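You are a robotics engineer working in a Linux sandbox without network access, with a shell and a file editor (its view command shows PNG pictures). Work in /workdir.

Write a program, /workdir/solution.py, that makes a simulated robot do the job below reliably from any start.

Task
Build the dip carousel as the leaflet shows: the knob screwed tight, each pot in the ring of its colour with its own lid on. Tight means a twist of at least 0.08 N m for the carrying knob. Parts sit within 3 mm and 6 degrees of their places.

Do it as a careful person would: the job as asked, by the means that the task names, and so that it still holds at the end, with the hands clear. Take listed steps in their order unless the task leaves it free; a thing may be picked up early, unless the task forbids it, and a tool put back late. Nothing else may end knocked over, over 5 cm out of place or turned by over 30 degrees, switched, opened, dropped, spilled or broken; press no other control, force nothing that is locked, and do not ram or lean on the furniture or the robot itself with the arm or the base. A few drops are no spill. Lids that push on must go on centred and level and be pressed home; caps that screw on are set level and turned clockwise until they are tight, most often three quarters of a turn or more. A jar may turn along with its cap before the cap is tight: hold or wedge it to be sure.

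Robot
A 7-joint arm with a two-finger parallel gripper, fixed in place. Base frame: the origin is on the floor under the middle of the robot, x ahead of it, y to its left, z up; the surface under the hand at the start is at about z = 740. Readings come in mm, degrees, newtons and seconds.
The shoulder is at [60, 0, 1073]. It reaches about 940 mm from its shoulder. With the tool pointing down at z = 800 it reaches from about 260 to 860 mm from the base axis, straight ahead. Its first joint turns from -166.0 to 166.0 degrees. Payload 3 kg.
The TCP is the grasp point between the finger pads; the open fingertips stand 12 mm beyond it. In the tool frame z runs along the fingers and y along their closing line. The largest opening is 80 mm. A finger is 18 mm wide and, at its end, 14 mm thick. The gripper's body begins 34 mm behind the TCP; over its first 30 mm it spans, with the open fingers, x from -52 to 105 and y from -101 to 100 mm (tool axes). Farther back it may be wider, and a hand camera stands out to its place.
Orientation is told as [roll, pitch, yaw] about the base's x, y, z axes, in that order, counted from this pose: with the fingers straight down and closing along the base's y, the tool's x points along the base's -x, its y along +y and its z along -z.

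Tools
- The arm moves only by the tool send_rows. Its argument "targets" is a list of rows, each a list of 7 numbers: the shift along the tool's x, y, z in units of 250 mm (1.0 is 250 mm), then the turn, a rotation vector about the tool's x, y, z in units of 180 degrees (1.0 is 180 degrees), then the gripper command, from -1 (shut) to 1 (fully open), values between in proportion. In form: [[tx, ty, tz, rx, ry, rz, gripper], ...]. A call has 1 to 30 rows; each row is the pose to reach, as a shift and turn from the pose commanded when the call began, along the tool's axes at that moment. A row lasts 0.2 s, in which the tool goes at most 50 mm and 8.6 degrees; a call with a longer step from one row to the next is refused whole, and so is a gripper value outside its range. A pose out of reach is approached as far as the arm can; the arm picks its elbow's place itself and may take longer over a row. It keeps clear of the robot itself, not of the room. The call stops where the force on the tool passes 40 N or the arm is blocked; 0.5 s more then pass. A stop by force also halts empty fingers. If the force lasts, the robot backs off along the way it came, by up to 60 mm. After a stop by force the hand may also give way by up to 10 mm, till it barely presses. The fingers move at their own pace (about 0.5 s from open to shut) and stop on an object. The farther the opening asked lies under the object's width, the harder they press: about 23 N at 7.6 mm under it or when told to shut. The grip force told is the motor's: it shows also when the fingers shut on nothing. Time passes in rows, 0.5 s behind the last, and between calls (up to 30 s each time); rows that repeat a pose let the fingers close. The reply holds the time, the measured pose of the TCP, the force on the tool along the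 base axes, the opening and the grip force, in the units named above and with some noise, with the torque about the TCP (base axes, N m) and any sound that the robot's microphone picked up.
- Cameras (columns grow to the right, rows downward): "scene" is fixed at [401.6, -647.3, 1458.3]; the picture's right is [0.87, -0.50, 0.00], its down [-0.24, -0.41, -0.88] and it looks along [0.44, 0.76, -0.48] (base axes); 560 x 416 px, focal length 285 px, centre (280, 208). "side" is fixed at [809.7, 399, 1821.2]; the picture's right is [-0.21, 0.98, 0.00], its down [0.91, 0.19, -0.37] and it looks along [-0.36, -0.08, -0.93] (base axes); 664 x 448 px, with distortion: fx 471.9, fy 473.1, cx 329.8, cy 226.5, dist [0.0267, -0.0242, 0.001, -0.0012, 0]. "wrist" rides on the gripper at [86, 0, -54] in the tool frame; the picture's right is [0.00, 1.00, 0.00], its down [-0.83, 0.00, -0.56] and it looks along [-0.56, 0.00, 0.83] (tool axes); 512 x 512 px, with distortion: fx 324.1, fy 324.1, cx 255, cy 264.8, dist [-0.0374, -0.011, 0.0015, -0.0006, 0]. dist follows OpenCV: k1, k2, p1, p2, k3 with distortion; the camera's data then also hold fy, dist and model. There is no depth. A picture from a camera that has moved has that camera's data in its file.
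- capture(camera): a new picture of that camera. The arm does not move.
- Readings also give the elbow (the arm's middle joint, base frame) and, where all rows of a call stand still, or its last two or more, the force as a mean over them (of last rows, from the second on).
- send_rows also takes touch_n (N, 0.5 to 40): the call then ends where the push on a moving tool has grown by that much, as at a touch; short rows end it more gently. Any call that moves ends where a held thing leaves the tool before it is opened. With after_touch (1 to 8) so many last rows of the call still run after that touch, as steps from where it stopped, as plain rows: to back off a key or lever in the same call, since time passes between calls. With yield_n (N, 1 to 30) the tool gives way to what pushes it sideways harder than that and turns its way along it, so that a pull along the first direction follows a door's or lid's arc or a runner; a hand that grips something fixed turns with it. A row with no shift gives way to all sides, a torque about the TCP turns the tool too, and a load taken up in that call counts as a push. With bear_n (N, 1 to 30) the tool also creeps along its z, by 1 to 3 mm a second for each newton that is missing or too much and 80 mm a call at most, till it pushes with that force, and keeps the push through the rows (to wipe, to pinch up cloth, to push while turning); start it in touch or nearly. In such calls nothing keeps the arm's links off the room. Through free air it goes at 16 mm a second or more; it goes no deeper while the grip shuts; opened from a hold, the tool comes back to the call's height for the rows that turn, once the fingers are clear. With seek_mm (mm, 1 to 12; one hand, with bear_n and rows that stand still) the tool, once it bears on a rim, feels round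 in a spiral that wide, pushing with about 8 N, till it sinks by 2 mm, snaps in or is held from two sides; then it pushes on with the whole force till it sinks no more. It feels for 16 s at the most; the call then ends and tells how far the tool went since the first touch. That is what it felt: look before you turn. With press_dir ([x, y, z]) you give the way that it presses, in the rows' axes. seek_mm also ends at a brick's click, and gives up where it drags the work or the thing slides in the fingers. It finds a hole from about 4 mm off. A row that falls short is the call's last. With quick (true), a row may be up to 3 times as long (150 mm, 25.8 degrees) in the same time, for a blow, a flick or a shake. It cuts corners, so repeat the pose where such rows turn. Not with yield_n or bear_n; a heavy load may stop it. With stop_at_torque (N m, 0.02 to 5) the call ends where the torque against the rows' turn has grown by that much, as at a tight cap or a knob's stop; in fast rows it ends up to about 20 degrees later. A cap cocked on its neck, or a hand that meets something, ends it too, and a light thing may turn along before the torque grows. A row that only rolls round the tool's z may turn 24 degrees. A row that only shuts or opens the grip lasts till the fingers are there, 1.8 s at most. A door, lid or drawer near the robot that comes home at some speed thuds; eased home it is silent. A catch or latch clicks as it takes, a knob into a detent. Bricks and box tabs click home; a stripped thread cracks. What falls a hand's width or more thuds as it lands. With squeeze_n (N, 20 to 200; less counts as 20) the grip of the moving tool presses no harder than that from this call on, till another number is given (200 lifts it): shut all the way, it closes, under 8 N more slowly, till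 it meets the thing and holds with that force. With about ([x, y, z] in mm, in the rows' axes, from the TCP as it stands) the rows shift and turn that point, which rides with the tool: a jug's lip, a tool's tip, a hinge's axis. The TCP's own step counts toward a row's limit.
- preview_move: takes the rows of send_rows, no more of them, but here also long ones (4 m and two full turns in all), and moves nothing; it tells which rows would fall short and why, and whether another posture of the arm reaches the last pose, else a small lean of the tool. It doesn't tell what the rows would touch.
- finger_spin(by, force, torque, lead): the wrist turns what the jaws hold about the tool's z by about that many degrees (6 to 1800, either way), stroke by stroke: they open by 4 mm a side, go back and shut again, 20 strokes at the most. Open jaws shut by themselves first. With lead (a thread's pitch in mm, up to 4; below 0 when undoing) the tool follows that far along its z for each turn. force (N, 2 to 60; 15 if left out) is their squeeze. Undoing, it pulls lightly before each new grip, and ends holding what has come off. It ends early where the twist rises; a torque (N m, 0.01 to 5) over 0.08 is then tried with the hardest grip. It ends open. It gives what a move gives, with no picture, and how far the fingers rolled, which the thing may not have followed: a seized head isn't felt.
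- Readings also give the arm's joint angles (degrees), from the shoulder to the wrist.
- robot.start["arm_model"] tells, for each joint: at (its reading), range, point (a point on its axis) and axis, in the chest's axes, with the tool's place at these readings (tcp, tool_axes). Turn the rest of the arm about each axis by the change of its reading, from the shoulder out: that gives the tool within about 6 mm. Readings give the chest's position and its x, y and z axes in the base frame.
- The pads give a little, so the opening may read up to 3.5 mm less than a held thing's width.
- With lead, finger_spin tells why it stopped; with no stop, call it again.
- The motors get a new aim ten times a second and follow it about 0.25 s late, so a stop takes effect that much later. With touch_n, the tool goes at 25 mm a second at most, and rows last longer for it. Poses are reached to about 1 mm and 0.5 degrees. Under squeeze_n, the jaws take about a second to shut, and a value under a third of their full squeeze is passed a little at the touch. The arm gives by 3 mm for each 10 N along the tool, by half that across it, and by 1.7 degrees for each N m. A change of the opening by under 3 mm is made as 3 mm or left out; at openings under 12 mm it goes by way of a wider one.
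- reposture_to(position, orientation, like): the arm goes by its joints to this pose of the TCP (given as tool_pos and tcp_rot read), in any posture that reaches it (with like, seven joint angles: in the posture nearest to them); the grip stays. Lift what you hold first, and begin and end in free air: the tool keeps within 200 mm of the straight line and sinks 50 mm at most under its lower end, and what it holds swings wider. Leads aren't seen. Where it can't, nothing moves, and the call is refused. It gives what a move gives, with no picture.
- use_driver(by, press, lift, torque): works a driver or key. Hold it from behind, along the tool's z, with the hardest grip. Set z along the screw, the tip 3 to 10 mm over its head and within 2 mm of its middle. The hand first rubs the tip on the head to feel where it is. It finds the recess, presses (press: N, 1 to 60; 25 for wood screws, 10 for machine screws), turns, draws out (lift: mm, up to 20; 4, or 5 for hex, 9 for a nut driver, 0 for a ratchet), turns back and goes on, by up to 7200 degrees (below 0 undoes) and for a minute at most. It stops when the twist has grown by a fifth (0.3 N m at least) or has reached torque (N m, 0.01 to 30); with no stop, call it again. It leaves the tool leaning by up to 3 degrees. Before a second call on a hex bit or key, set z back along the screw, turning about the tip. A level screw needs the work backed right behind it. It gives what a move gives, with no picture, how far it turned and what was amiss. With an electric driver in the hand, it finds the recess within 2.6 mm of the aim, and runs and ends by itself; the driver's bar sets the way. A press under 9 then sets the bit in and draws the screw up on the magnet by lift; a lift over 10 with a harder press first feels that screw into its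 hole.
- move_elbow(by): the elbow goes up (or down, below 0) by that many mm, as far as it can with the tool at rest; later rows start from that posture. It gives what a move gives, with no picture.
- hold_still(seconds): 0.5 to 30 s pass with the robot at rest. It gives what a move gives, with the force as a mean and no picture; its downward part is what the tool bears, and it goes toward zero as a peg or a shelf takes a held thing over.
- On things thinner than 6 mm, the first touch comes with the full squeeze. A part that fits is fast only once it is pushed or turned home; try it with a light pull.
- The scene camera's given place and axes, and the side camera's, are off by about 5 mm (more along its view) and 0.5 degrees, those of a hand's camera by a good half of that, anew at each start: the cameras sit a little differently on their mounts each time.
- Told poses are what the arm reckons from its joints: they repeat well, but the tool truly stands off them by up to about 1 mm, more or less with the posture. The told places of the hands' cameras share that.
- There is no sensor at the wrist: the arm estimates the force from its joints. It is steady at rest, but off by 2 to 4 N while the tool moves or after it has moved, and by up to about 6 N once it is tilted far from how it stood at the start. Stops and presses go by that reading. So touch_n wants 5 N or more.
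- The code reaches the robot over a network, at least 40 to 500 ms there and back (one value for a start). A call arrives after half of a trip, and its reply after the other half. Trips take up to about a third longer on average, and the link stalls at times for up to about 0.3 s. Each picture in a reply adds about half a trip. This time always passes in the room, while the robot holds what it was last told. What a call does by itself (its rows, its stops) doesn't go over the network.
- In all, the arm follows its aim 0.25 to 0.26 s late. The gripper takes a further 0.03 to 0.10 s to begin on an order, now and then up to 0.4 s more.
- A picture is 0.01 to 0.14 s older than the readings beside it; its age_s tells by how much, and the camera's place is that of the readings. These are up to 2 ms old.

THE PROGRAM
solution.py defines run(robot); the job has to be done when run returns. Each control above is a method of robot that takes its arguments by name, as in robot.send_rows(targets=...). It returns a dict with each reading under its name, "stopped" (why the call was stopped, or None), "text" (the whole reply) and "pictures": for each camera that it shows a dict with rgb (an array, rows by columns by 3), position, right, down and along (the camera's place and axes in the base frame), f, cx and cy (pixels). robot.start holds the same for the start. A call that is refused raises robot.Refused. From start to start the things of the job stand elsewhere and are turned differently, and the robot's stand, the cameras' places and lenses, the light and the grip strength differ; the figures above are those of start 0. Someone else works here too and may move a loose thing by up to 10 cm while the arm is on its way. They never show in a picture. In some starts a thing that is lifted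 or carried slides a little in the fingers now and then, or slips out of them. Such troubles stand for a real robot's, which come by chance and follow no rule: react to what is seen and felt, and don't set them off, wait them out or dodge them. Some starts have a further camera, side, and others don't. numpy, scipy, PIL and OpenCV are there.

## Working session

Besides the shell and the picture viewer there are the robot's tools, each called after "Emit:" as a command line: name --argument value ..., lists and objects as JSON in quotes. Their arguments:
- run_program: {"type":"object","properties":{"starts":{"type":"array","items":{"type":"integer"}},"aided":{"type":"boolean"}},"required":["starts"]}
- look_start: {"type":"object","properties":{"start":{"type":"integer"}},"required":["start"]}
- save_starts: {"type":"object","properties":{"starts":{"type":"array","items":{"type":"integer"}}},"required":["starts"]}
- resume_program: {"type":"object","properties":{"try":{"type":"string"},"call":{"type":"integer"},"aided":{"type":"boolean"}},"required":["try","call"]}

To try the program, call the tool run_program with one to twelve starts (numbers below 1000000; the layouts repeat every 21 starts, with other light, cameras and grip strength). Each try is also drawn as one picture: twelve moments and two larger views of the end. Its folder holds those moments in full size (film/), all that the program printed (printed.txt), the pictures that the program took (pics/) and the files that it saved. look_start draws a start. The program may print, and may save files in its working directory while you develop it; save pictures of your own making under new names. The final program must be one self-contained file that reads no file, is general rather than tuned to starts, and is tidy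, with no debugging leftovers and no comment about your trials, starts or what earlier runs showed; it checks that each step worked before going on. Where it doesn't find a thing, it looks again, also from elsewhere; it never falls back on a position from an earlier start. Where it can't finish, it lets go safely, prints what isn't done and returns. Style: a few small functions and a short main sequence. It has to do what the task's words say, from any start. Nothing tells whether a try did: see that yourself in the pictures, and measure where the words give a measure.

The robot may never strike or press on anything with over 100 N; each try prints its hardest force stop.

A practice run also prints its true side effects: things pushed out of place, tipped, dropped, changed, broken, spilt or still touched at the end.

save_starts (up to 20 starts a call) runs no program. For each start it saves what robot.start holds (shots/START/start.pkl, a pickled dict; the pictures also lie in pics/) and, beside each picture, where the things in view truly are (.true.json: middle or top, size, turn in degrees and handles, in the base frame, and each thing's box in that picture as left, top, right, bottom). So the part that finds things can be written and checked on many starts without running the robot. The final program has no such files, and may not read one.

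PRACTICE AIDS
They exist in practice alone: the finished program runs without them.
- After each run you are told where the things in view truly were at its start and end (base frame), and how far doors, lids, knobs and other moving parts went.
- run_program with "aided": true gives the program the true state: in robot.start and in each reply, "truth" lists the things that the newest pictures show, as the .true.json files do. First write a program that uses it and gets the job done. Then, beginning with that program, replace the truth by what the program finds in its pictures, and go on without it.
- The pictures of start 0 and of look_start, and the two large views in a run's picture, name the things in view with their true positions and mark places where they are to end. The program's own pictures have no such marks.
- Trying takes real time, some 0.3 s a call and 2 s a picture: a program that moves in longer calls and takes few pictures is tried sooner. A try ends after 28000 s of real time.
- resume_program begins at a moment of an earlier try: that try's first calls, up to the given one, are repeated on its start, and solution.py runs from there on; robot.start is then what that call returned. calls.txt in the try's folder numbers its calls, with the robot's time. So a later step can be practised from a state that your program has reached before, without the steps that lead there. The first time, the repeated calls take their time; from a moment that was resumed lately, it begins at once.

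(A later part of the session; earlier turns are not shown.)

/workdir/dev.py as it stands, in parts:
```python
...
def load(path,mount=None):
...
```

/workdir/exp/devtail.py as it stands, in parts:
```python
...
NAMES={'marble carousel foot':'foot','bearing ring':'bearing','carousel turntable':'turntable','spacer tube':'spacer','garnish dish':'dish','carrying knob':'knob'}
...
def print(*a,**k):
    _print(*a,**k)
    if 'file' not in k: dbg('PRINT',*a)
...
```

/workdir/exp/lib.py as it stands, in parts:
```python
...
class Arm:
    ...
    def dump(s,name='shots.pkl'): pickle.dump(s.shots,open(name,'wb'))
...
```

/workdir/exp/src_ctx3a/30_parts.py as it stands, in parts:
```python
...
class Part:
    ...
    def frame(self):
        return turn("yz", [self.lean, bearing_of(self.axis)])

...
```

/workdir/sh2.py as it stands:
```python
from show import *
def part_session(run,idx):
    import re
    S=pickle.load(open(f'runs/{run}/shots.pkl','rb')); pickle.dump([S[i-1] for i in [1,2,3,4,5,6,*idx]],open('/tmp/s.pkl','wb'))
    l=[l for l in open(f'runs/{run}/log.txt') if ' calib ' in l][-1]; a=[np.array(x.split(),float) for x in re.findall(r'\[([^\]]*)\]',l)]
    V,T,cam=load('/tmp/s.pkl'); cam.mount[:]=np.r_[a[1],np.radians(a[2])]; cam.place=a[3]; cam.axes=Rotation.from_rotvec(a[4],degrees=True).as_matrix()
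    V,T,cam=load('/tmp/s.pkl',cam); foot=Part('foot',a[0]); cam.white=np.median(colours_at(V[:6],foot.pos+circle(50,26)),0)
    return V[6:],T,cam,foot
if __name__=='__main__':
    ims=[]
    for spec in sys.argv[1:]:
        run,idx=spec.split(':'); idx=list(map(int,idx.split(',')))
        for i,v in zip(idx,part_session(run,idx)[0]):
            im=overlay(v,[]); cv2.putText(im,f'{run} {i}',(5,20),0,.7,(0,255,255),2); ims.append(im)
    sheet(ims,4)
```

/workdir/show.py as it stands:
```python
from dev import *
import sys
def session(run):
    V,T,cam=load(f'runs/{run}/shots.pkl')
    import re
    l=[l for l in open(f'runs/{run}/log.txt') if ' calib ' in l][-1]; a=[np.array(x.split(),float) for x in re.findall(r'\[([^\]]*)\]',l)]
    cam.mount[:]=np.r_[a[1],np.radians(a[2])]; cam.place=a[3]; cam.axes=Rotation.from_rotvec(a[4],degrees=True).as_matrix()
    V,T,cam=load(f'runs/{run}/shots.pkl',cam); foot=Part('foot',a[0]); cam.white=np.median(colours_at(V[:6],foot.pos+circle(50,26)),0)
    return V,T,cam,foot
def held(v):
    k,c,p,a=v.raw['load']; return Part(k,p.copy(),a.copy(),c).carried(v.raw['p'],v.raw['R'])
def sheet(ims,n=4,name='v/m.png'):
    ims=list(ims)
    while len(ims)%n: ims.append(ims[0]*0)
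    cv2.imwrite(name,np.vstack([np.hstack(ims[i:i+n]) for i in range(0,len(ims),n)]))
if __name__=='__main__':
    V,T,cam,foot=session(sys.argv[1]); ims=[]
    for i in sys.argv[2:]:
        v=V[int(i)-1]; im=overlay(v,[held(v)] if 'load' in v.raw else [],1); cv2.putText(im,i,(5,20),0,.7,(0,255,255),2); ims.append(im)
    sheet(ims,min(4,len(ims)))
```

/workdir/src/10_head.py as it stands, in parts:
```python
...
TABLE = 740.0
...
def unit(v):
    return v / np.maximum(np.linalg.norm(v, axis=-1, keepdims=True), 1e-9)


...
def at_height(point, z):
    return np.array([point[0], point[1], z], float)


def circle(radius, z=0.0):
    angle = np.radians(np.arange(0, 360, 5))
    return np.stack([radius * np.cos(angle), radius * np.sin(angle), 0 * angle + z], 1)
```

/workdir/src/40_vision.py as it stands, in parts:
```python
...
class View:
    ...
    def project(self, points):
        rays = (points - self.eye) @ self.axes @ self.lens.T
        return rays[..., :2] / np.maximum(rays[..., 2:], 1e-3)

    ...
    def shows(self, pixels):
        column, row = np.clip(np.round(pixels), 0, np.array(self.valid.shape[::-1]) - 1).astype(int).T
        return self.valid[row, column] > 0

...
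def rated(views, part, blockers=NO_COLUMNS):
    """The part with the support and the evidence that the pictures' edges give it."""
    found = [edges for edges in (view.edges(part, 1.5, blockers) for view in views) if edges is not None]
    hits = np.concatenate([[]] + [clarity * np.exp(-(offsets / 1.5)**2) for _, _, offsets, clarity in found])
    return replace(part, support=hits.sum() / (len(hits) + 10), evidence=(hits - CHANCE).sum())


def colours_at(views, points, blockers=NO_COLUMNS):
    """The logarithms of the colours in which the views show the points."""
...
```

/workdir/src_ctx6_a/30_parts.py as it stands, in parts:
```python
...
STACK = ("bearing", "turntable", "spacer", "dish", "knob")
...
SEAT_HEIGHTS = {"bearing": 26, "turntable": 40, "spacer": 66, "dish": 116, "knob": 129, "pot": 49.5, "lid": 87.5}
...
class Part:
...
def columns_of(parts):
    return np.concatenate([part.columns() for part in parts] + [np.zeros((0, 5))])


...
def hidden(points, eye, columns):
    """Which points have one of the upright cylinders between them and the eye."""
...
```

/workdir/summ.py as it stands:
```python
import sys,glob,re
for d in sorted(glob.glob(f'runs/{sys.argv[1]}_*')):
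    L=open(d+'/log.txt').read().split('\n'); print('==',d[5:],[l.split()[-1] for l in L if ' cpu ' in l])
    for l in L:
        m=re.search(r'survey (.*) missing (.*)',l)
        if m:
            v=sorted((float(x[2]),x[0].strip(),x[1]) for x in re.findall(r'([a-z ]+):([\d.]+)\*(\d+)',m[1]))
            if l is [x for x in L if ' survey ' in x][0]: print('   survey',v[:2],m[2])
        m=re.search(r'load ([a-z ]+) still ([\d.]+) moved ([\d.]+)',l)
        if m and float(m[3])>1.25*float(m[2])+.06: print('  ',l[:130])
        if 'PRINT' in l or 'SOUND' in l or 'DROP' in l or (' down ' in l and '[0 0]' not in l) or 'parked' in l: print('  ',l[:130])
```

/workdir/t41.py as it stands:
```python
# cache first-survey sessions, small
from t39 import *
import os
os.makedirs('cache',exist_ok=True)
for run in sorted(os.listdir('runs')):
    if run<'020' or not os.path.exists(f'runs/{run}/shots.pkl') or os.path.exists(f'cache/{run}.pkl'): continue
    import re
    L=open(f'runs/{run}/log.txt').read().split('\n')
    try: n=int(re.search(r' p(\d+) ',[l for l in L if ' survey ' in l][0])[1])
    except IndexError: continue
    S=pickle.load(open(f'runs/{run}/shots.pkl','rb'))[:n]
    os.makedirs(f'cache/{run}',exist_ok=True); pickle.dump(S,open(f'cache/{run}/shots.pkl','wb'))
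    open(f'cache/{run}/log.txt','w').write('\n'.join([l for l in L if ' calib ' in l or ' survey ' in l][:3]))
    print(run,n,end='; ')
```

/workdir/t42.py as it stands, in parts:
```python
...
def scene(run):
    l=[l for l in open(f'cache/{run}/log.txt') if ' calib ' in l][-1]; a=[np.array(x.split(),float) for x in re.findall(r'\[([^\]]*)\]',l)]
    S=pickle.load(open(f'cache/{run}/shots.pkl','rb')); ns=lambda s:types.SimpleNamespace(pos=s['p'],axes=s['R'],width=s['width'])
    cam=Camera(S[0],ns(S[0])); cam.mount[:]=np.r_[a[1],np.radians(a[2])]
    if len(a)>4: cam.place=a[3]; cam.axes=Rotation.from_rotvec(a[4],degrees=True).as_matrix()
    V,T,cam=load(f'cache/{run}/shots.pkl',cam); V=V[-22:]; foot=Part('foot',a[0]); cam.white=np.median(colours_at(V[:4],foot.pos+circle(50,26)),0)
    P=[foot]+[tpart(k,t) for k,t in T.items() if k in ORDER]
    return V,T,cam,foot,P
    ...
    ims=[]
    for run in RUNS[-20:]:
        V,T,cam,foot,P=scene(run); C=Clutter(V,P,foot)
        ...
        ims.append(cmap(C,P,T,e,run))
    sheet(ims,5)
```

Emit:
run_program --starts '[84,89,91,94,99,100,86,103]' --aided true

```text
start 84: the program ran to its end; ended at 1007 s after 368 calls; force stops 0; side effects: none; picture: runs/026_start84/film.png
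truly, at the start (base frame, mm): bearing ring middle [461.0, 718.0, 747.0], turned 106.0 degrees; carousel turntable middle [638.0, 666.0, 753.0], turned 82.0 degrees; spacer tube middle [627.0, 436.0, 765.0], turned 101.0 degrees; garnish dish middle [438.0, 562.0, 747.0], turned 57.0 degrees; red dip pot middle [782.0, -21.0, 762.0], turned 76.0 degrees; red pot lid middle [480.0, 118.0, 755.0], turned 78.0 degrees; yellow dip pot middle [522.0, -61.0, 762.0], turned 58.0 degrees; yellow pot lid middle [647.0, 49.0, 755.0], turned 150.0 degrees; green dip pot middle [595.0, 154.0, 762.0], turned 167.0 degrees; green pot lid middle [391.0, 113.0, 755.0], turned 72.0 degrees; blue dip pot middle [413.0, -38.0, 762.0], turned 48.0 degrees; blue pot lid middle [512.0, 439.0, 755.0], turned -18.0 degrees; purple dip pot middle [595.0, -133.0, 762.0], turned 91.0 degrees; purple pot lid middle [604.0, -39.0, 755.0], turned -94.0 degrees; carrying knob middle [424.0, 337.0, 756.0], turned 152.0 degrees; wheel knob middle [535.0, -170.0, 751.0], turned -90.0 degrees
truly, at the end (base frame, mm): bearing ring middle [600.0, 290.0, 773.0], turned 70.0 degrees; carousel turntable middle [600.0, 290.0, 793.0], turned -27.0 degrees; spacer tube middle [600.0, 290.0, 831.0], turned 132.0 degrees; garnish dish middle [600.0, 290.0, 863.0], turned 27.0 degrees; red dip pot middle [569.0, 228.0, 812.0], turned -104.0 degrees; red pot lid middle [570.0, 228.0, 842.0], turned -132.0 degrees; yellow dip pot middle [649.0, 241.0, 812.0], turned -2.0 degrees; yellow pot lid middle [649.0, 241.0, 842.0], turned 89.0 degrees; green dip pot middle [663.0, 322.0, 812.0], turned 156.0 degrees; green pot lid middle [662.0, 321.0, 842.0], turned -29.0 degrees; blue dip pot middle [589.0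, 359.0, 812.0], turned 88.0 degrees; blue pot lid middle [589.0, 358.0, 842.0], turned -108.0 degrees; purple dip pot middle [532.0, 300.0, 812.0], turned -160.0 degrees; purple pot lid middle [533.0, 300.0, 842.0], turned 6.0 degrees; carrying knob middle [600.0, 290.0, 881.0], turned -43.0 degrees; carousel leaflet middle [834.0, 279.0, 873.0], turned -79.0 degrees
The carousel is built.

start 89: the program ran to its end; ended at 1902 s after 667 calls; force stops 0; side effects: none; picture: runs/026_start89/film.png
truly, at the start (base frame, mm): bearing ring middle [543.0, 436.0, 747.0], turned 91.0 degrees; carousel turntable middle [729.0, 492.0, 753.0], turned 149.0 degrees; spacer tube middle [628.0, 281.0, 765.0], turned -10.0 degrees; garnish dish middle [532.0, 641.0, 747.0], turned -173.0 degrees; red dip pot middle [777.0, -37.0, 762.0], turned -120.0 degrees; red pot lid middle [884.0, 6.0, 755.0], turned -128.0 degrees; yellow dip pot middle [786.0, 92.0, 762.0], turned -42.0 degrees; yellow pot lid middle [527.0, 356.0, 755.0], turned 16.0 degrees; green dip pot middle [638.0, -148.0, 762.0], turned -163.0 degrees; green pot lid middle [608.0, 170.0, 755.0], turned -122.0 degrees; blue dip pot middle [781.0, -130.0, 762.0], turned 47.0 degrees; blue pot lid middle [548.0, 53.0, 755.0], turned 54.0 degrees; purple dip pot middle [568.0, -65.0, 762.0], turned -150.0 degrees; purple pot lid middle [672.0, -36.0, 755.0], turned -19.0 degrees; carrying knob middle [640.0, 92.0, 756.0], turned 16.0 degrees; wheel knob middle [685.0, -220.0, 751.0], turned -90.0 degrees
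truly, at the end (base frame, mm): bearing ring middle [750.0, 240.0, 773.0], turned 61.0 degrees; carousel turntable middle [750.0, 241.0, 793.0], turned 159.0 degrees; spacer tube middle [750.0, 240.0, 831.0], turned 61.0 degrees; garnish dish middle [750.0, 240.0, 863.0], turned 167.0 degrees; red dip pot middle [776.0, 306.0, 812.0], turned -91.0 degrees; red pot lid middle [777.0, 306.0, 842.0], turned 123.0 degrees; yellow dip pot middle [696.0, 284.0, 812.0], turned -10.0 degrees; yellow pot lid middle [697.0, 284.0, 842.0], turned 76.0 degrees; green dip pot middle [690.0, 203.0, 812.0], turned -162.0 degrees; green pot lid middle [691.0, 202.0, 842.0], turned -114.0 degrees; blue dip pot middle [767.0, 172.0, 812.0], turned 162.0 degrees; blue pot lid middle [767.0, 173.0, 842.0], turned -63.0 degrees; purple dip pot middle [819.0, 237.0, 812.0], turned 72.0 degrees; purple pot lid middle [819.0, 237.0, 842.0], turned 157.0 degrees; carrying knob middle [750.0, 240.0, 881.0], turned -180.0 degrees; marble carousel foot middle [750.0, 240.0, 806.0], turned -90.0 degrees
the arm did not get to its pose (stopped in row 4: the held thing left the tool; the commanded pose is now the measured one)
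the arm did not get to its pose (stopped in row 8: the held thing left the tool; the commanded pose is now the measured one)
the arm did not get to its pose (stopped in row 3: the held thing left the tool; the commanded pose is now the measured one)
the arm did not get to its pose (stopped in row 9: the held thing left the tool; the commanded pose is now the measured one)
the arm did not get to its pose (stopped in row 12: the held thing left the tool; the commanded pose is now the measured one)
The carousel is built.

start 91: the program ran to its end; ended at 1130 s after 412 calls; force stops 0; side effects: none; picture: runs/026_start91/film.png
truly, at the start (base frame, mm): bearing ring middle [488.0, 394.0, 747.0], turned 146.0 degrees; carousel turntable middle [628.0, 605.0, 753.0], turned -49.0 degrees; spacer tube middle [423.0, 297.0, 765.0], turned 60.0 degrees; garnish dish middle [423.0, 766.0, 747.0], turned -94.0 degrees; red dip pot middle [755.0, 183.0, 762.0], turned -17.0 degrees; red pot lid middle [736.0, 79.0, 755.0], turned 167.0 degrees; yellow dip pot middle [744.0, -24.0, 762.0], turned 128.0 degrees; yellow pot lid middle [515.0, 302.0, 755.0], turned -87.0 degrees; green dip pot middle [891.0, 116.0, 762.0], turned 81.0 degrees; green pot lid middle [463.0, 200.0, 755.0], turned -149.0 degrees; blue dip pot middle [614.0, 208.0, 762.0], turned 149.0 degrees; blue pot lid middle [616.0, 98.0, 755.0], turned -150.0 degrees; purple dip pot middle [607.0, -44.0, 762.0], turned -84.0 degrees; purple pot lid middle [470.0, 89.0, 755.0], turned -1.0 degrees; carrying knob middle [442.0, 594.0, 756.0], turned -22.0 degrees; marble carousel foot middle [650.0, 340.0, 806.0], turned -90.0 degrees
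truly, at the end (base frame, mm): bearing ring middle [650.0, 340.0, 773.0], turned 129.0 degrees; carousel turntable middle [650.0, 340.0, 793.0], turned -39.0 degrees; spacer tube middle [650.0, 340.0, 831.0], turned 50.0 degrees; garnish dish middle [650.0, 340.0, 863.0], turned -104.0 degrees; red dip pot middle [607.0, 286.0, 812.0], turned 123.0 degrees; red pot lid middle [607.0, 287.0, 842.0], turned -43.0 degrees; yellow dip pot middle [689.0, 282.0, 812.0], turned -140.0 degrees; yellow pot lid middle [689.0, 282.0, 842.0], turned -137.0 degrees; green dip pot middle [718.0, 359.0, 812.0], turned -169.0 degrees; green pot lid middle [719.0, 358.0, 842.0], turned -174.0 degrees; blue dip pot middle [652.0, 410.0, 812.0], turned -151.0 degrees; blue pot lid middle [653.0, 410.0, 842.0], turned -137.0 degrees; purple dip pot middle [584.0, 365.0, 812.0], turned -164.0 degrees; purple pot lid middle [584.0, 364.0, 842.0], turned 69.0 degrees; carrying knob middle [650.0, 340.0, 881.0], turned -59.0 degrees; marble carousel foot middle [650.0, 340.0, 806.0], turned -90.0 degrees
the jaws did not close on the bearing
The carousel is built.

start 94: the program ran to its end; ended at 1121 s after 364 calls; force stops 0; side effects: none; picture: runs/026_start94/film.png
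truly, at the start (base frame, mm): bearing ring middle [447.0, 448.0, 747.0], turned -76.0 degrees; carousel turntable middle [648.0, 537.0, 753.0], turned -89.0 degrees; spacer tube middle [451.0, 692.0, 765.0], turned -32.0 degrees; garnish dish middle [454.0, 535.0, 747.0], turned 118.0 degrees; red dip pot middle [858.0, -63.0, 762.0], turned 11.0 degrees; red pot lid middle [445.0, 188.0, 755.0], turned -157.0 degrees; yellow dip pot middle [692.0, 44.0, 762.0], turned -56.0 degrees; yellow pot lid middle [432.0, 328.0, 755.0], turned 146.0 degrees; green dip pot middle [563.0, -55.0, 762.0], turned 58.0 degrees; green pot lid middle [580.0, 138.0, 755.0], turned 172.0 degrees; blue dip pot middle [447.0, 3.0, 762.0], turned 46.0 degrees; blue pot lid middle [462.0, 98.0, 755.0], turned -87.0 degrees; purple dip pot middle [746.0, 166.0, 762.0], turned -2.0 degrees; purple pot lid middle [606.0, 57.0, 755.0], turned -95.0 degrees; carrying knob middle [525.0, 376.0, 756.0], turned -126.0 degrees; wheel knob middle [585.0, -170.0, 751.0], turned -90.0 degrees
truly, at the end (base frame, mm): bearing ring middle [650.0, 290.0, 773.0], turned -97.0 degrees; carousel turntable middle [650.0, 290.0, 793.0], turned -90.0 degrees; spacer tube middle [650.0, 290.0, 831.0], turned -74.0 degrees; garnish dish middle [650.0, 290.0, 863.0], turned 87.0 degrees; red dip pot middle [580.0, 289.0, 812.0], turned -39.0 degrees; red pot lid middle [581.0, 289.0, 842.0], turned -77.0 degrees; yellow dip pot middle [629.0, 223.0, 812.0], turned -36.0 degrees; yellow pot lid middle [629.0, 223.0, 842.0], turned 166.0 degrees; green dip pot middle [706.0, 249.0, 812.0], turned 8.0 degrees; green pot lid middle [706.0, 249.0, 842.0], turned 112.0 degrees; blue dip pot middle [706.0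, 331.0, 812.0], turned 87.0 degrees; blue pot lid middle [706.0, 331.0, 842.0], turned -77.0 degrees; purple dip pot middle [629.0, 357.0, 812.0], turned -12.0 degrees; purple pot lid middle [629.0, 356.0, 842.0], turned -65.0 degrees; carrying knob middle [650.0, 290.0, 881.0], turned -45.0 degrees; carousel leaflet middle [899.0, 228.0, 873.0], turned -92.0 degrees
The carousel is built.

start 99: the program ran to its end; ended at 1307 s after 478 calls; force stops 0; side effects: none; picture: runs/026_start99/film.png
truly, at the start (base frame, mm): bearing ring middle [559.0, 439.0, 747.0], turned -20.0 degrees; carousel turntable middle [592.0, 618.0, 753.0], turned 97.0 degrees; spacer tube middle [648.0, 434.0, 765.0], turned 39.0 degrees; garnish dish middle [417.0, 595.0, 747.0], turned -66.0 degrees; red dip pot middle [680.0, -69.0, 762.0], turned 178.0 degrees; red pot lid middle [440.0, 299.0, 755.0], turned -109.0 degrees; yellow dip pot middle [641.0, -176.0, 762.0], turned 163.0 degrees; yellow pot lid middle [425.0, 406.0, 755.0], turned 75.0 degrees; green dip pot middle [581.0, -98.0, 762.0], turned -107.0 degrees; green pot lid middle [465.0, 165.0, 755.0], turned -73.0 degrees; blue dip pot middle [573.0, 66.0, 762.0], turned -44.0 degrees; blue pot lid middle [681.0, 63.0, 755.0], turned 111.0 degrees; purple dip pot middle [779.0, -106.0, 762.0], turned -77.0 degrees; purple pot lid middle [457.0, -99.0, 755.0], turned 41.0 degrees; carrying knob middle [401.0, 496.0, 756.0], turned 19.0 degrees; wheel knob middle [535.0, -220.0, 751.0], turned -90.0 degrees
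truly, at the end (base frame, mm): bearing ring middle [599.0, 240.0, 773.0], turned -70.0 degrees; carousel turntable middle [600.0, 240.0, 793.0], turned 77.0 degrees; spacer tube middle [600.0, 240.0, 831.0], turned -11.0 degrees; garnish dish middle [600.0, 240.0, 863.0], turned -105.0 degrees; red dip pot middle [669.0, 224.0, 812.0], turned 157.0 degrees; red pot lid middle [668.0, 223.0, 842.0], turned -100.0 degrees; yellow dip pot middle [637.0, 300.0, 812.0], turned -137.0 degrees; yellow pot lid middle [638.0, 300.0, 842.0], turned 26.0 degrees; green dip pot middle [555.0, 293.0, 812.0], turned 24.0 degrees; green pot lid middle [555.0, 293.0, 842.0], turned 27.0 degrees; blue dip pot middle [536.0, 213.0, 812.0], turned -25.0 degrees; blue pot lid middle [536.0, 214.0, 842.0], turned -59.0 degrees; purple dip pot middle [605.0, 171.0, 812.0], turned -6.0 degrees; purple pot lid middle [605.0, 171.0, 842.0], turned -49.0 degrees; carrying knob middle [600.0, 240.0, 881.0], turned 146.0 degrees; marble carousel foot middle [600.0, 240.0, 806.0], turned -90.0 degrees
the knob is not where it was
the blue pot is not where it was
The carousel is built.

start 100: the program ran to its end; ended at 1140 s after 427 calls; force stops 0; side effects: none; picture: runs/026_start100/film.png
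truly, at the start (base frame, mm): bearing ring middle [542.0, 470.0, 747.0], turned 7.0 degrees; carousel turntable middle [702.0, 584.0, 753.0], turned -177.0 degrees; spacer tube middle [775.0, 442.0, 765.0], turned -122.0 degrees; garnish dish middle [515.0, 663.0, 747.0], turned 77.0 degrees; red dip pot middle [832.0, 40.0, 762.0], turned -86.0 degrees; red pot lid middle [594.0, 111.0, 755.0], turned 100.0 degrees; yellow dip pot middle [684.0, 119.0, 762.0], turned 130.0 degrees; yellow pot lid middle [563.0, 257.0, 755.0], turned 22.0 degrees; green dip pot middle [952.0, -7.0, 762.0], turned 20.0 degrees; green pot lid middle [499.0, 132.0, 755.0], turned 171.0 degrees; blue dip pot middle [748.0, -91.0, 762.0], turned 48.0 degrees; blue pot lid middle [484.0, 53.0, 755.0], turned 54.0 degrees; purple dip pot middle [590.0, -67.0, 762.0], turned -130.0 degrees; purple pot lid middle [707.0, -2.0, 755.0], turned -31.0 degrees; carrying knob middle [576.0, 354.0, 756.0], turned 179.0 degrees; marble carousel foot middle [700.0, 290.0, 806.0], turned -90.0 degrees
truly, at the end (base frame, mm): bearing ring middle [701.0, 290.0, 773.0], turned -13.0 degrees; carousel turntable middle [700.0, 290.0, 793.0], turned 53.0 degrees; spacer tube middle [700.0, 290.0, 831.0], turned 108.0 degrees; garnish dish middle [700.0, 290.0, 863.0], turned 78.0 degrees; red dip pot middle [756.0, 248.0, 812.0], turned 154.0 degrees; red pot lid middle [756.0, 248.0, 842.0], turned 40.0 degrees; yellow dip pot middle [757.0, 330.0, 812.0], turned 141.0 degrees; yellow pot lid middle [757.0, 330.0, 842.0], turned 102.0 degrees; green dip pot middle [679.0, 356.0, 812.0], turned -40.0 degrees; green pot lid middle [680.0, 356.0, 842.0], turned -170.0 degrees; blue dip pot middle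 [630.0, 291.0, 812.0], turned -142.0 degrees; blue pot lid middle [631.0, 291.0, 842.0], turned 154.0 degrees; purple dip pot middle [677.0, 223.0, 812.0], turned -120.0 degrees; purple pot lid middle [677.0, 223.0, 842.0], turned 39.0 degrees; carrying knob middle [700.0, 290.0, 881.0], turned -84.0 degrees; marble carousel foot middle [700.0, 290.0, 806.0], turned -90.0 degrees
the knob is not where it was
The carousel is built.

start 86: the program ran to its end; ended at 1195 s after 422 calls; force stops 0; side effects: none; picture: runs/026_start86/film.png
truly, at the start (base frame, mm): bearing ring middle [398.0, 140.0, 747.0], turned -50.0 degrees; carousel turntable middle [134.0, 642.0, 753.0], turned 34.0 degrees; spacer tube middle [156.0, 337.0, 765.0], turned -54.0 degrees; garnish dish middle [319.0, 532.0, 747.0], turned -79.0 degrees; red dip pot middle [708.0, 116.0, 762.0], turned 100.0 degrees; red pot lid middle [343.0, 223.0, 755.0], turned 15.0 degrees; yellow dip pot middle [742.0, 336.0, 762.0], turned -108.0 degrees; yellow pot lid middle [221.0, 271.0, 755.0], turned -81.0 degrees; green dip pot middle [531.0, 339.0, 762.0], turned -39.0 degrees; green pot lid middle [557.0, 117.0, 755.0], turned 111.0 degrees; blue dip pot middle [481.0, 283.0, 762.0], turned 137.0 degrees; blue pot lid middle [621.0, 197.0, 755.0], turned -26.0 degrees; purple dip pot middle [819.0, 269.0, 762.0], turned 116.0 degrees; purple pot lid middle [474.0, 35.0, 755.0], turned 165.0 degrees; carrying knob middle [345.0, 105.0, 756.0], turned 122.0 degrees; wheel knob middle [675.0, 11.0, 751.0], turned -45.0 degrees
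truly, at the end (base frame, mm): bearing ring middle [396.0, 381.0, 773.0], turned -9.0 degrees; carousel turntable middle [396.0, 382.0, 793.0], turned -6.0 degrees; spacer tube middle [396.0, 382.0, 831.0], turned -54.0 degrees; garnish dish middle [396.0, 382.0, 863.0], turned 40.0 degrees; red dip pot middle [389.0, 313.0, 812.0], turned -100.0 degrees; red pot lid middle [389.0, 314.0, 842.0], turned -115.0 degrees; yellow dip pot middle [460.0, 353.0, 812.0], turned -58.0 degrees; yellow pot lid middle [459.0, 354.0, 842.0], turned -161.0 degrees; green dip pot middle [443.0, 434.0, 812.0], turned 30.0 degrees; green pot lid middle [444.0, 434.0, 842.0], turned 130.0 degrees; blue dip pot middle [361.0, 443.0, 812.0], turned -23.0 degrees; blue pot lid middle [361.0, 443.0, 842.0], turned 14.0 degrees; purple dip pot middle [328.0, 367.0, 812.0], turned 67.0 degrees; purple pot lid middle [329.0, 367.0, 842.0], turned -85.0 degrees; carrying knob middle [396.0, 382.0, 881.0], turned -40.0 degrees; marble carousel foot middle [396.0, 382.0, 806.0], turned -45.0 degrees
the blue lid is not where it was
The carousel is built.

start 103: the program ran to its end; ended at 972 s after 352 calls; force stops 0; side effects: none; picture: runs/026_start103/film.png
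truly, at the start (base frame, mm): bearing ring middle [352.0, 372.0, 747.0], turned 78.0 degrees; carousel turntable middle [541.0, 438.0, 753.0], turned -54.0 degrees; spacer tube middle [357.0, 487.0, 765.0], turned -134.0 degrees; garnish dish middle [431.0, 669.0, 747.0], turned 123.0 degrees; red dip pot middle [560.0, -219.0, 762.0], turned -96.0 degrees; red pot lid middle [431.0, -141.0, 755.0], turned -8.0 degrees; yellow dip pot middle [516.0, -62.0, 762.0], turned 104.0 degrees; yellow pot lid middle [446.0, 41.0, 755.0], turned 102.0 degrees; green dip pot middle [317.0, 119.0, 762.0], turned 8.0 degrees; green pot lid middle [531.0, -139.0, 755.0], turned 3.0 degrees; blue dip pot middle [610.0, -72.0, 762.0], turned -14.0 degrees; blue pot lid middle [391.0, -49.0, 755.0], turned -113.0 degrees; purple dip pot middle [779.0, -74.0, 762.0], turned 9.0 degrees; purple pot lid middle [625.0, 49.0, 755.0], turned -61.0 degrees; carrying knob middle [327.0, 227.0, 756.0], turned -33.0 degrees; marble carousel foot middle [550.0, 190.0, 806.0], turned -90.0 degrees
truly, at the end (base frame, mm): bearing ring middle [550.0, 190.0, 773.0], turned 48.0 degrees; carousel turntable middle [550.0, 190.0, 793.0], turned -73.0 degrees; spacer tube middle [550.0, 190.0, 831.0], turned -164.0 degrees; garnish dish middle [550.0, 190.0, 863.0], turned 84.0 degrees; red dip pot middle [483.0, 170.0, 812.0], turned 25.0 degrees; red pot lid middle [483.0, 171.0, 842.0], turned 133.0 degrees; yellow dip pot middle [548.0, 120.0, 812.0], turned 3.0 degrees; yellow pot lid middle [548.0, 121.0, 842.0], turned 101.0 degrees; green dip pot middle [616.0, 166.0, 812.0], turned -22.0 degrees; green pot lid middle [617.0, 166.0, 842.0], turned -17.0 degrees; blue dip pot middle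 [593.0, 246.0, 812.0], turned 35.0 degrees; blue pot lid middle [594.0, 245.0, 842.0], turned -73.0 degrees; purple dip pot middle [510.0, 248.0, 812.0], turned -90.0 degrees; purple pot lid middle [511.0, 248.0, 842.0], turned -112.0 degrees; carrying knob middle [550.0, 190.0, 881.0], turned -69.0 degrees; marble carousel foot middle [550.0, 190.0, 806.0], turned -91.0 degrees
The carousel is built.
```

```bash
cd /workdir; python summ.py 026 | cut -c1-150; grep -H "costs" runs/026*/log.txt | awk '{v=$(NF-1); if (v>20) print}' | cut -c6-100; python t41.py; sed -i 's/V=V\[-22:\]/V=V[-(23 if run>="026" else 22):]/; s/RUNS\[-20:\]/[r for r in RUNS if r>=sys.argv[1]]/; s/sheet(ims,5)/sheet(ims,4)/' t42.py; python t42.py 026
```

```text
== 026_start100 ['175.63']
   survey [(154.0, 'green lid', '0.51'), (158.0, 'blue lid', '0.55')] set()
   #131 p41 t314 PRINT the knob is not where it was
   #196 p66 t469 parked [538.10 459.09 756.00] 90.00 -15.10 [0.44 0.61 0.00]
   #427 p114 t1140 PRINT The carousel is built.
== 026_start103 ['135.23']
   survey [(140.0, 'spacer', '0.60'), (159.0, 'knob', '0.49')] set()
   #352 p88 t972 PRINT The carousel is built.
== 026_start84 ['143.80']
   survey [(167.0, 'blue pot', '0.55'), (172.0, 'green lid', '0.57')] set()
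   #138 p41 t324 parked [437.28 560.41 756.00] 90.00 -0.10 [0.75 0.50 0.00]
   #368 p89 t1007 PRINT The carousel is built.
== 026_start86 ['174.36']
   survey [(123.0, 'knob', '0.50'), (208.0, 'purple lid', '0.69')] set()
   #326 p79 t962 PRINT the blue lid is not where it was
   #422 p113 t1195 PRINT The carousel is built.
== 026_start89 ['350.44']
   survey [(220.0, 'knob', '0.50'), (276.0, 'blue lid', '0.59')] set()
   #173 p47 t598 PRINT the arm did not get to its pose (stopped in row 4: the held thing left the tool; the commanded pose is now the
   #180 p49 t616 PRINT inverted red pot
   #290 p84 t908 PRINT the arm did not get to its pose (stopped in row 8: the held thing left the tool; the commanded pose is now the
   #297 p86 t923 PRINT inverted blue pot
   #371 p113 t1127 PRINT the arm did not get to its pose (stopped in row 3: the held thing left the tool; the commanded pose is now t
   #378 p115 t1142 PRINT inverted purple pot
   #434 p139 t1293    load purple pot still 0.23 moved 0.56 [-1.79 0.03 0.04] 0.08 TRUE [0.01 0.07 0.61] 1
   #490 p151 t1431    load green lid still 0.09 moved 0.56 [0.37 -0.14 7.87] 0.79 TRUE [0.43 -0.47 8.40] 1
   #507 p154 t1474 PRINT the arm did not get to its pose (stopped in row 9: the held thing left the tool; the commanded pose is now t
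   #587 p183 t1673 PRINT the arm did not get to its pose (stopped in row 12: the held thing left the tool; the commanded pose is now 
   #652 p209 t1862    load purple lid still 0.19 moved 0.60 [-4.76 0.05 0.74] 12.90 TRUE [-1.05 -0.66 -0.60] 18
   #667 p213 t1902 PRINT The carousel is built.
== 026_start91 ['166.79']
   survey [(97.0, 'knob', '0.45'), (229.0, 'green lid', '0.60')] set()
   #57 p25 t118 PRINT the jaws did not close on the bearing
   #363 p101 t1012    load green lid still 0.27 moved 0.61 [-0.17 -0.06 3.47] -0.14 TRUE [0.37 -0.33 2.90] 1
   #412 p113 t1130 PRINT The carousel is built.
== 026_start94 ['143.49']
   survey [(134.0, 'spacer', '0.59'), (202.0, 'knob', '0.46')] set()
   #137 p41 t372 parked [446.75 448.07 756.00] 90.00 0 [0.67 0.19 -0.01]
   #148 p43 t398    load knob still 0.16 moved 0.51 [-1.27 0.00 -0.21] -1.18 TRUE [-0.79 -0.79 -0.31] 0
   #364 p89 t1121 PRINT The carousel is built.
== 026_start99 ['206.39']
   survey [(155.0, 'knob', '0.52'), (199.0, 'purple lid', '0.69')] set()
   #132 p41 t319 PRINT the knob is not where it was
   #199 p66 t487 parked [488.47 516.87 756.00] 90.00 20.10 [-0.38 -0.17 0.10]
   #296 p85 t877 PRINT the blue pot is not where it was
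   #302 p87 t893 PRINT inverted blue pot
   #478 p139 t1306 PRINT The carousel is built.
026_start100/log.txt:#69 p28 t139 costs turntable 21.13 False
026_start100/log.txt:#128 p40 t296 costs knob inf True
026_start100/log.txt:#186 p65 t424 costs knob inf True
026_start100/log.txt:#198 p66 t472 costs knob 24.09 False
026_start100/log.txt:#276 p80 t795 costs green pot 35.40 False
026_start103/log.txt:#126 p40 t280 costs knob 23.81 False
026_start84/log.txt:#70 p28 t146 costs turntable 24.53 False
026_start84/log.txt:#127 p40 t293 costs knob inf True
026_start84/log.txt:#140 p41 t326 costs knob 23.45 False
026_start84/log.txt:#216 p55 t654 costs green pot 27.79 False
026_start86/log.txt:#131 p40 t313 costs knob 24.28 False
026_start86/log.txt:#212 p54 t672 costs green pot 29.98 False
026_start89/log.txt:#127 p40 t323 costs knob 47.21 False
026_start89/log.txt:#364 p112 t1092 costs purple pot 64.06 False
026_start89/log.txt:#424 p137 t1242 costs purple pot 65.26 False
026_start89/log.txt:#580 p182 t1650 costs purple lid 22.74 False
026_start89/log.txt:#640 p207 t1790 costs purple lid 78.22 False
026_start91/log.txt:#187 p65 t437 costs knob 23.46 False
026_start91/log.txt:#263 p79 t769 costs green pot 40.78 False
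026_start94/log.txt:#128 p40 t336 costs knob inf True
026_start94/log.txt:#139 p41 t375 costs knob 24.28 False
026_start94/log.txt:#251 p63 t826 costs purple pot 35.84 False
026_start99/log.txt:#128 p40 t301 costs knob 125.25 True
026_start99/log.txt:#187 p65 t436 costs knob 142.78 True
026_start99/log.txt:#201 p66 t490 costs knob 24.48 False
020_start63 23; 020_start64 23; 020_start65 23; 020_start66 23; 020_start67 23; 020_start68 23; 020_start70 23; 021_start64 23; 021_start65 23; 021_start66 23; 021_start67 23; 021_start69 23; 021_start71 23; 021_start72 23; 021_start73 23; 021_start74 23; 021_start75 23; 022_start65 23; 022_start75 23; 022_start76 23; 022_start77 23; 022_start78 23; 022_start79 23; 022_start80 23; 022_start81 23; 022_start82 23; 022_start83 23; 024_start79 23; 024_start83 23; 024_start84 23; 025_start79 23; 025_start83 23; 025_start84 23; 026_start100 24; 026_start103 24; 026_start84 24; 026_start86 24; 026_start89 24; 026_start91 24; 026_start94 24; 026_start99 24; 
```

View /workdir/v/m.png

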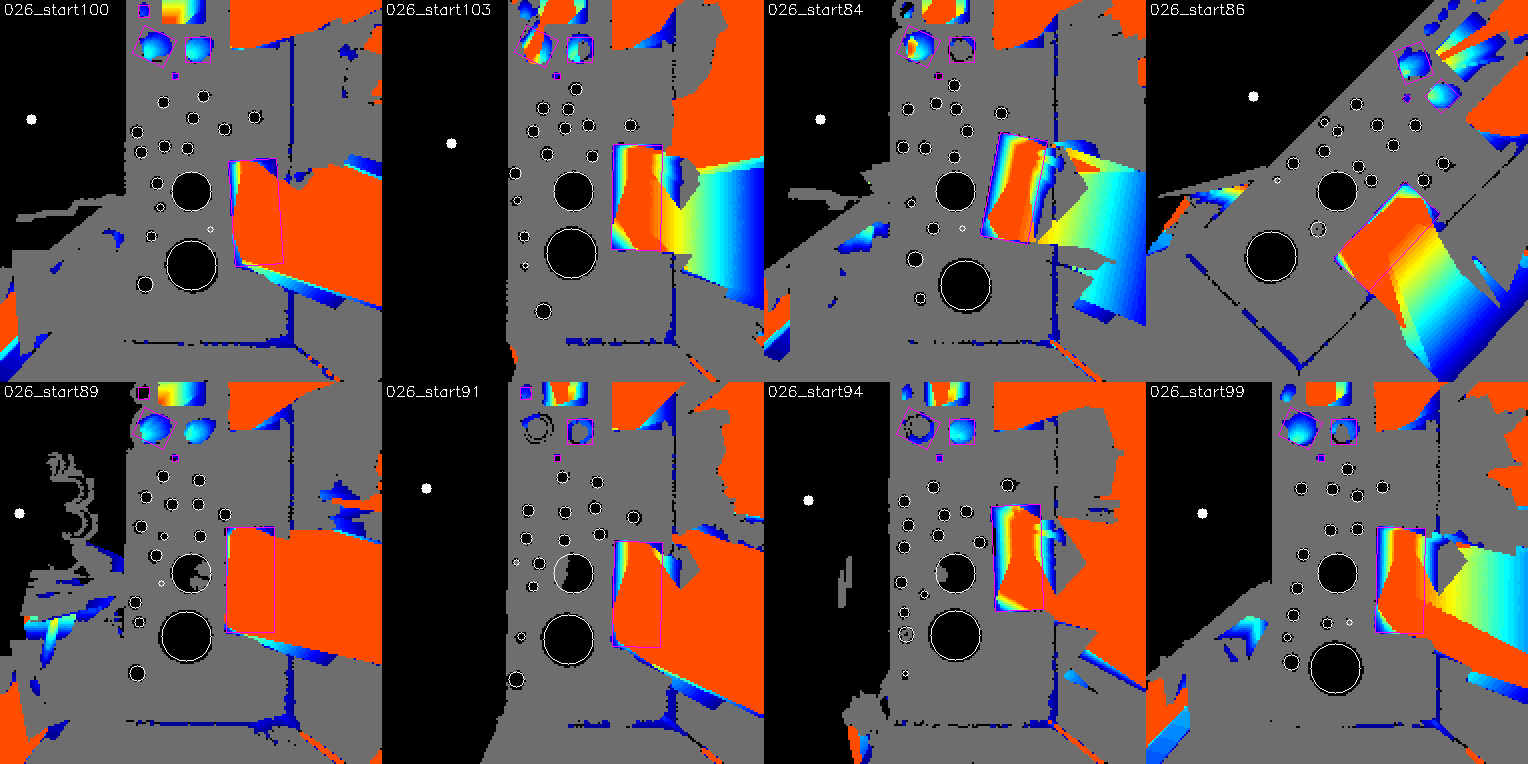

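```bash
cd /workdir && python sh2.py 026_start86:6 026_start89:6 026_start100:6 026_start84:6; sed -n '/#424 /,$p' runs/026_start89/log.txt | grep -v "survey\|rings" | grep -i "purple\|state\|SOUND" | cut -c1-220 | head -50
```

```text
#424 p137 t1242    found purple pot [591.45 -70.91 762.32] lean 0.33 sup 0.62 ev 273.09 False T[592, -71, 762] y-152 t0
#424 p137 t1242    found purple pot [591.45 -70.92 762.32] lean 0.33 sup 0.62 ev 273.03 False T[592, -71, 762] y-152 t0
#424 p137 t1242    found purple pot [591.45 -70.91 762.31] lean 0.33 sup 0.62 ev 272.69 False T[592, -71, 762] y-152 t0
#424 p137 t1242    found purple pot [591.46 -70.91 762.30] lean 0.30 sup 0.62 ev 272.44 False T[592, -71, 762] y-152 t0
#424 p137 t1242 costs purple pot 65.26 False
#424 p137 t1242 pick purple pot yaw-az 117.60 tilt -10 r 536.17
#426 p138 t1276 confirm purple pot 0.66 [-0.16 -0.58 0.00] [-0.71 -0.49 0.00]
#434 p139 t1293    load purple pot still 0.23 moved 0.56 [-1.79 0.03 0.04] 0.08 TRUE [0.01 0.07 0.61] 1
#436 p139 t1298 down purple pot [0 0] yaw-az -47.35 tilt -9.92 above end 0.16 [0.00 -2.00 3.20] q [33.10 62.70 -23.90 62.00 16.80 52.40 43.20] [51.96 53.98] T[819, 237, 812] y72 t0
#443 p141 t1314 inspect purple pot 0.60 [-0.13 1.58 0.24] 1.61 T[819, 237, 812] y72 t0
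#507 p154 t1474    state [660.90 105.00 843.00] 0.00 [40.30 34.20 -31.40 112.70 26.60 40.70 -11.90] T[642, 93, 755] y27 t0
#580 p182 t1650 costs purple lid 22.74 False
#580 p182 t1650 pick purple lid yaw-az 53.46 tilt -15 r 612.54
#582 p183 t1661 confirm purple lid 0.62 [0.54 1.02 0.00] [-0.03 0.07 -0.30]
#587 p183 t1673    state [782.70 131.00 903.10] 0.00 [8.70 37.50 0.90 93.20 10.50 36.60 -35.20] T[769, 120, 755] y-79 t0
#594 p185 t1690 inspect purple lid 0.44 [-2.42 -0.90 0.31] 4.60 T[769, 120, 755] y-79 t0
#640 p207 t1790    found purple lid [768.96 119.97 754.75] lean 1.01 sup 0.53 ev 122.41 False T[769, 120, 755] y-79 t0
#640 p207 t1790    found purple lid [768.97 119.99 754.71] lean 1.05 sup 0.52 ev 122.12 False T[769, 120, 755] y-79 t0
#640 p207 t1790    found purple lid [768.97 119.98 754.71] lean 1.04 sup 0.52 ev 122.01 False T[769, 120, 755] y-79 t0
#640 p207 t1790    found purple lid [768.97 119.98 754.72] lean 1.04 sup 0.52 ev 121.86 False T[769, 120, 755] y-79 t0
#640 p207 t1790 costs purple lid 78.22 False
#640 p207 t1790 pick purple lid yaw-az -89.47 tilt 25 r 719.06
#644 p208 t1834 confirm purple lid 0.57 [0.12 -0.82 0.00] [0.08 -0.85 -0.30]
#652 p209 t1862    load purple lid still 0.19 moved 0.60 [-4.76 0.05 0.74] 12.90 TRUE [-1.05 -0.66 -0.60] 18
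#654 p209 t1868 down purple lid [0 0] yaw-az 132.42 tilt 37.90 above end 1.53 [0.10 -3.10 0.60] q [10.30 52.10 14.80 77.30 -64.50 42.90 -86.80] [36.58 -92.35] T[822, 237, 848] y157 t5
#661 p211 t1885 inspect purple lid 0.42 [-0.87 -1.68 0.71] 3.95 T[819, 237, 842] y157 t0
#666 p213 t1898 inspect purple lid 0.43 [-0.83 -1.75 0.76] 4.01 T[819, 237, 842] y157 t0
```

View /workdir/v/m.png

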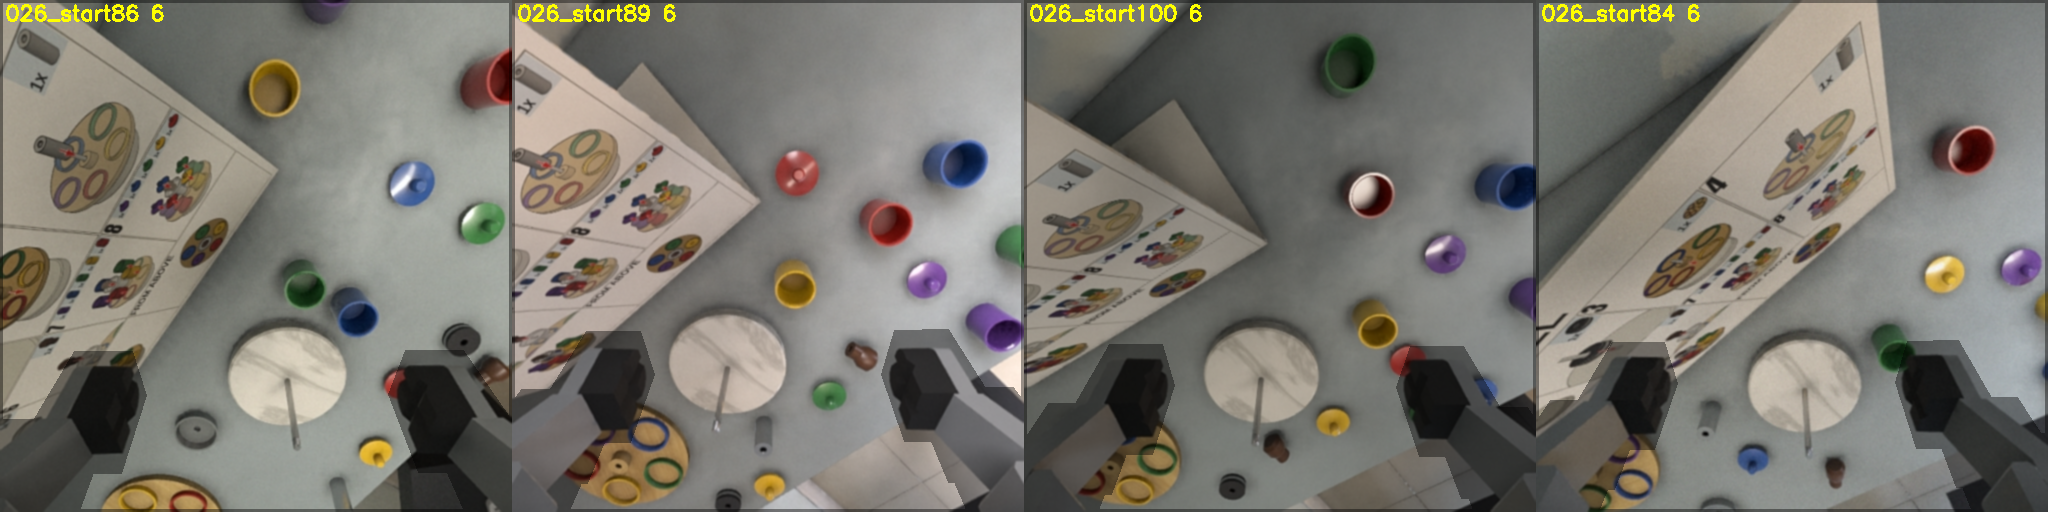

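```bash
cd /workdir && cat > t46.py <<'E'
from sh2 import *
import re,os
def shade(views,part,blockers):
    tot=0;n=0
    for view in views:
        rim, inside = (circle(radius, 44) @ part.frame.T + part.pos for radius in (22.8, 17))
        seen = np.all([view.shows(view.project(ring)) & ~hidden(ring, view.eye, blockers) for ring in (rim, inside)], 0)
        facing = unit(view.eye - rim.mean(0)) @ part.axis
        if facing > 0.25 and seen.sum() > 20:
            s = np.median(colours_at([view], rim[seen]) - colours_at([view], inside[seen])); tot+=facing*seen.sum()*np.clip(s,0,.6); n+=facing*seen.sum()
    return tot/n if n else np.nan
rows=[]
for run in sorted(os.listdir('runs')):
    if run<'022' or not os.path.exists(f'runs/{run}/shots.pkl'): continue
    L=open(f'runs/{run}/log.txt').read().split('\n'); ev=[]; pots={}
    for l in L:
        m=re.match(r'#\d+ p(\d+) t\d+\s+inspect (\w+) (pot|lid) ([\d.]+) \[(.*?)\] ([\d.]+) T\[(.*?)\] y\S+ t(\d+)',l)
        if m:
            c=np.array(eval(m[7]),float)
            if m[3]=='pot' and abs(c[2]-812)<2: pots[m[2]]=c
            ev.append((int(m[1]),m[2],m[3],float(m[4]),np.array(m[5].split(),float),float(m[6]),c,dict(pots)))
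    if not ev: continue
    idx=sorted({p-k for p,*_ in ev for k in (0,1)})
    V,T,cam,foot=part_session(run,idx); V=dict(zip(idx,V))
    for p,col,kind,sup,off,lean,c,pots in ev:
        views=[V[p-1],V[p]]
        tr={NAMES.get(t['name']):t for v in views for t in v.raw['truth'] or []}
        if f'{col} pot' not in tr or abs(tr[f'{col} pot']['centre'][2]-812)>2 or tr[f'{col} pot']['tilt']>10: continue
        pot=Part('pot',at_height(tr[f'{col} pot']['centre'],TABLE+49.5),colour=col)
        B=columns_of([Part(k,at_height(foot.pos,TABLE+SEAT_HEIGHTS[k])) for k in STACK[2:]])
        on=kind=='lid' and abs(c[2]-842)<2
        rows.append((run,p,col,kind,on,sup,np.linalg.norm(off[:2]),off[2],lean,rated(views,pot,B).support,shade(views,pot,B)))
pickle.dump(rows,open('/tmp/rows2.pkl','wb'))
E
python t46.py; python - <<'E'
import pickle,numpy as np
R=pickle.load(open('/tmp/rows2.pkl','rb')); np.set_printoptions(precision=2,suppress=True,linewidth=200)
for tag,f in (('lid on',lambda r:r[4]),('lid off',lambda r:r[3]=='lid' and not r[4]),('pot',lambda r:r[3]=='pot')):
    a=np.array([r[5:] for r in R if f(r)]); a=np.c_[a,a[:,4]-a[:,0]]; print(tag,len(a),'sup off dz lean potsup shade diff'); print(np.nanpercentile(a,[0,2,10,50,90,98,100],axis=0), np.isnan(a).sum())
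for r in R:
    if r[4] and (r[8]>3 or r[10]>.12 or r[9]-r[5]>0): print(r[:4],np.array(r[5:]))
E
```

```text
lid on 204 sup off dz lean potsup shade diff
[[ 0.42  0.11 -0.63  0.01  0.19  0.   -0.37]
 [ 0.45  0.21 -0.41  0.04  0.22  0.   -0.31]
 [ 0.48  0.34 -0.19  0.09  0.25  0.   -0.28]
 [ 0.52  0.79  0.13  0.29  0.28  0.01 -0.24]
 [ 0.57  1.35  0.41  0.57  0.32  0.02 -0.2 ]
 [ 0.6   1.83  0.84  1.24  0.33  0.04 -0.16]
 [ 0.63  2.08  1.11  4.01  0.36  0.08 -0.15]] 0
lid off 18 sup off dz lean potsup shade diff
[[ 0.25  0.27 -3.66  3.09  0.44  0.6   0.08]
 [ 0.27  0.29 -3.48  3.1   0.45  0.6   0.09]
 [ 0.32  0.49 -2.75  3.51  0.49  0.6   0.11]
 [ 0.39  1.73  0.42  5.42  0.56  0.6   0.18]
 [ 0.44  2.72  1.14  6.01  0.59  0.6   0.22]
 [ 0.46  2.85  1.28  6.22  0.64  0.6   0.23]
 [ 0.47  2.88  1.32  6.31  0.66  0.6   0.23]] 0
pot 104 sup off dz lean potsup shade diff
[[ 0.53  0.02 -0.21  0.02  0.42  0.58 -0.3 ]
 [ 0.56  0.11  0.01  0.09  0.43  0.6  -0.25]
 [ 0.6   0.19  0.15  0.2   0.48  0.6  -0.18]
 [ 0.65  0.51  0.54  0.47  0.57  0.6  -0.07]
 [ 0.73  1.18  1.03  0.82  0.64  0.6  -0.03]
 [ 0.76  1.48  1.27  1.11  0.68  0.6  -0.01]
 [ 0.77  1.64  1.58  1.61  0.69  0.6  -0.01]] 0
('026_start89', 211, 'purple', 'lid') [0.42 1.89 0.71 3.95 0.27 0.  ]
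('026_start89', 213, 'purple', 'lid') [0.43 1.94 0.76 4.01 0.24 0.02]
```

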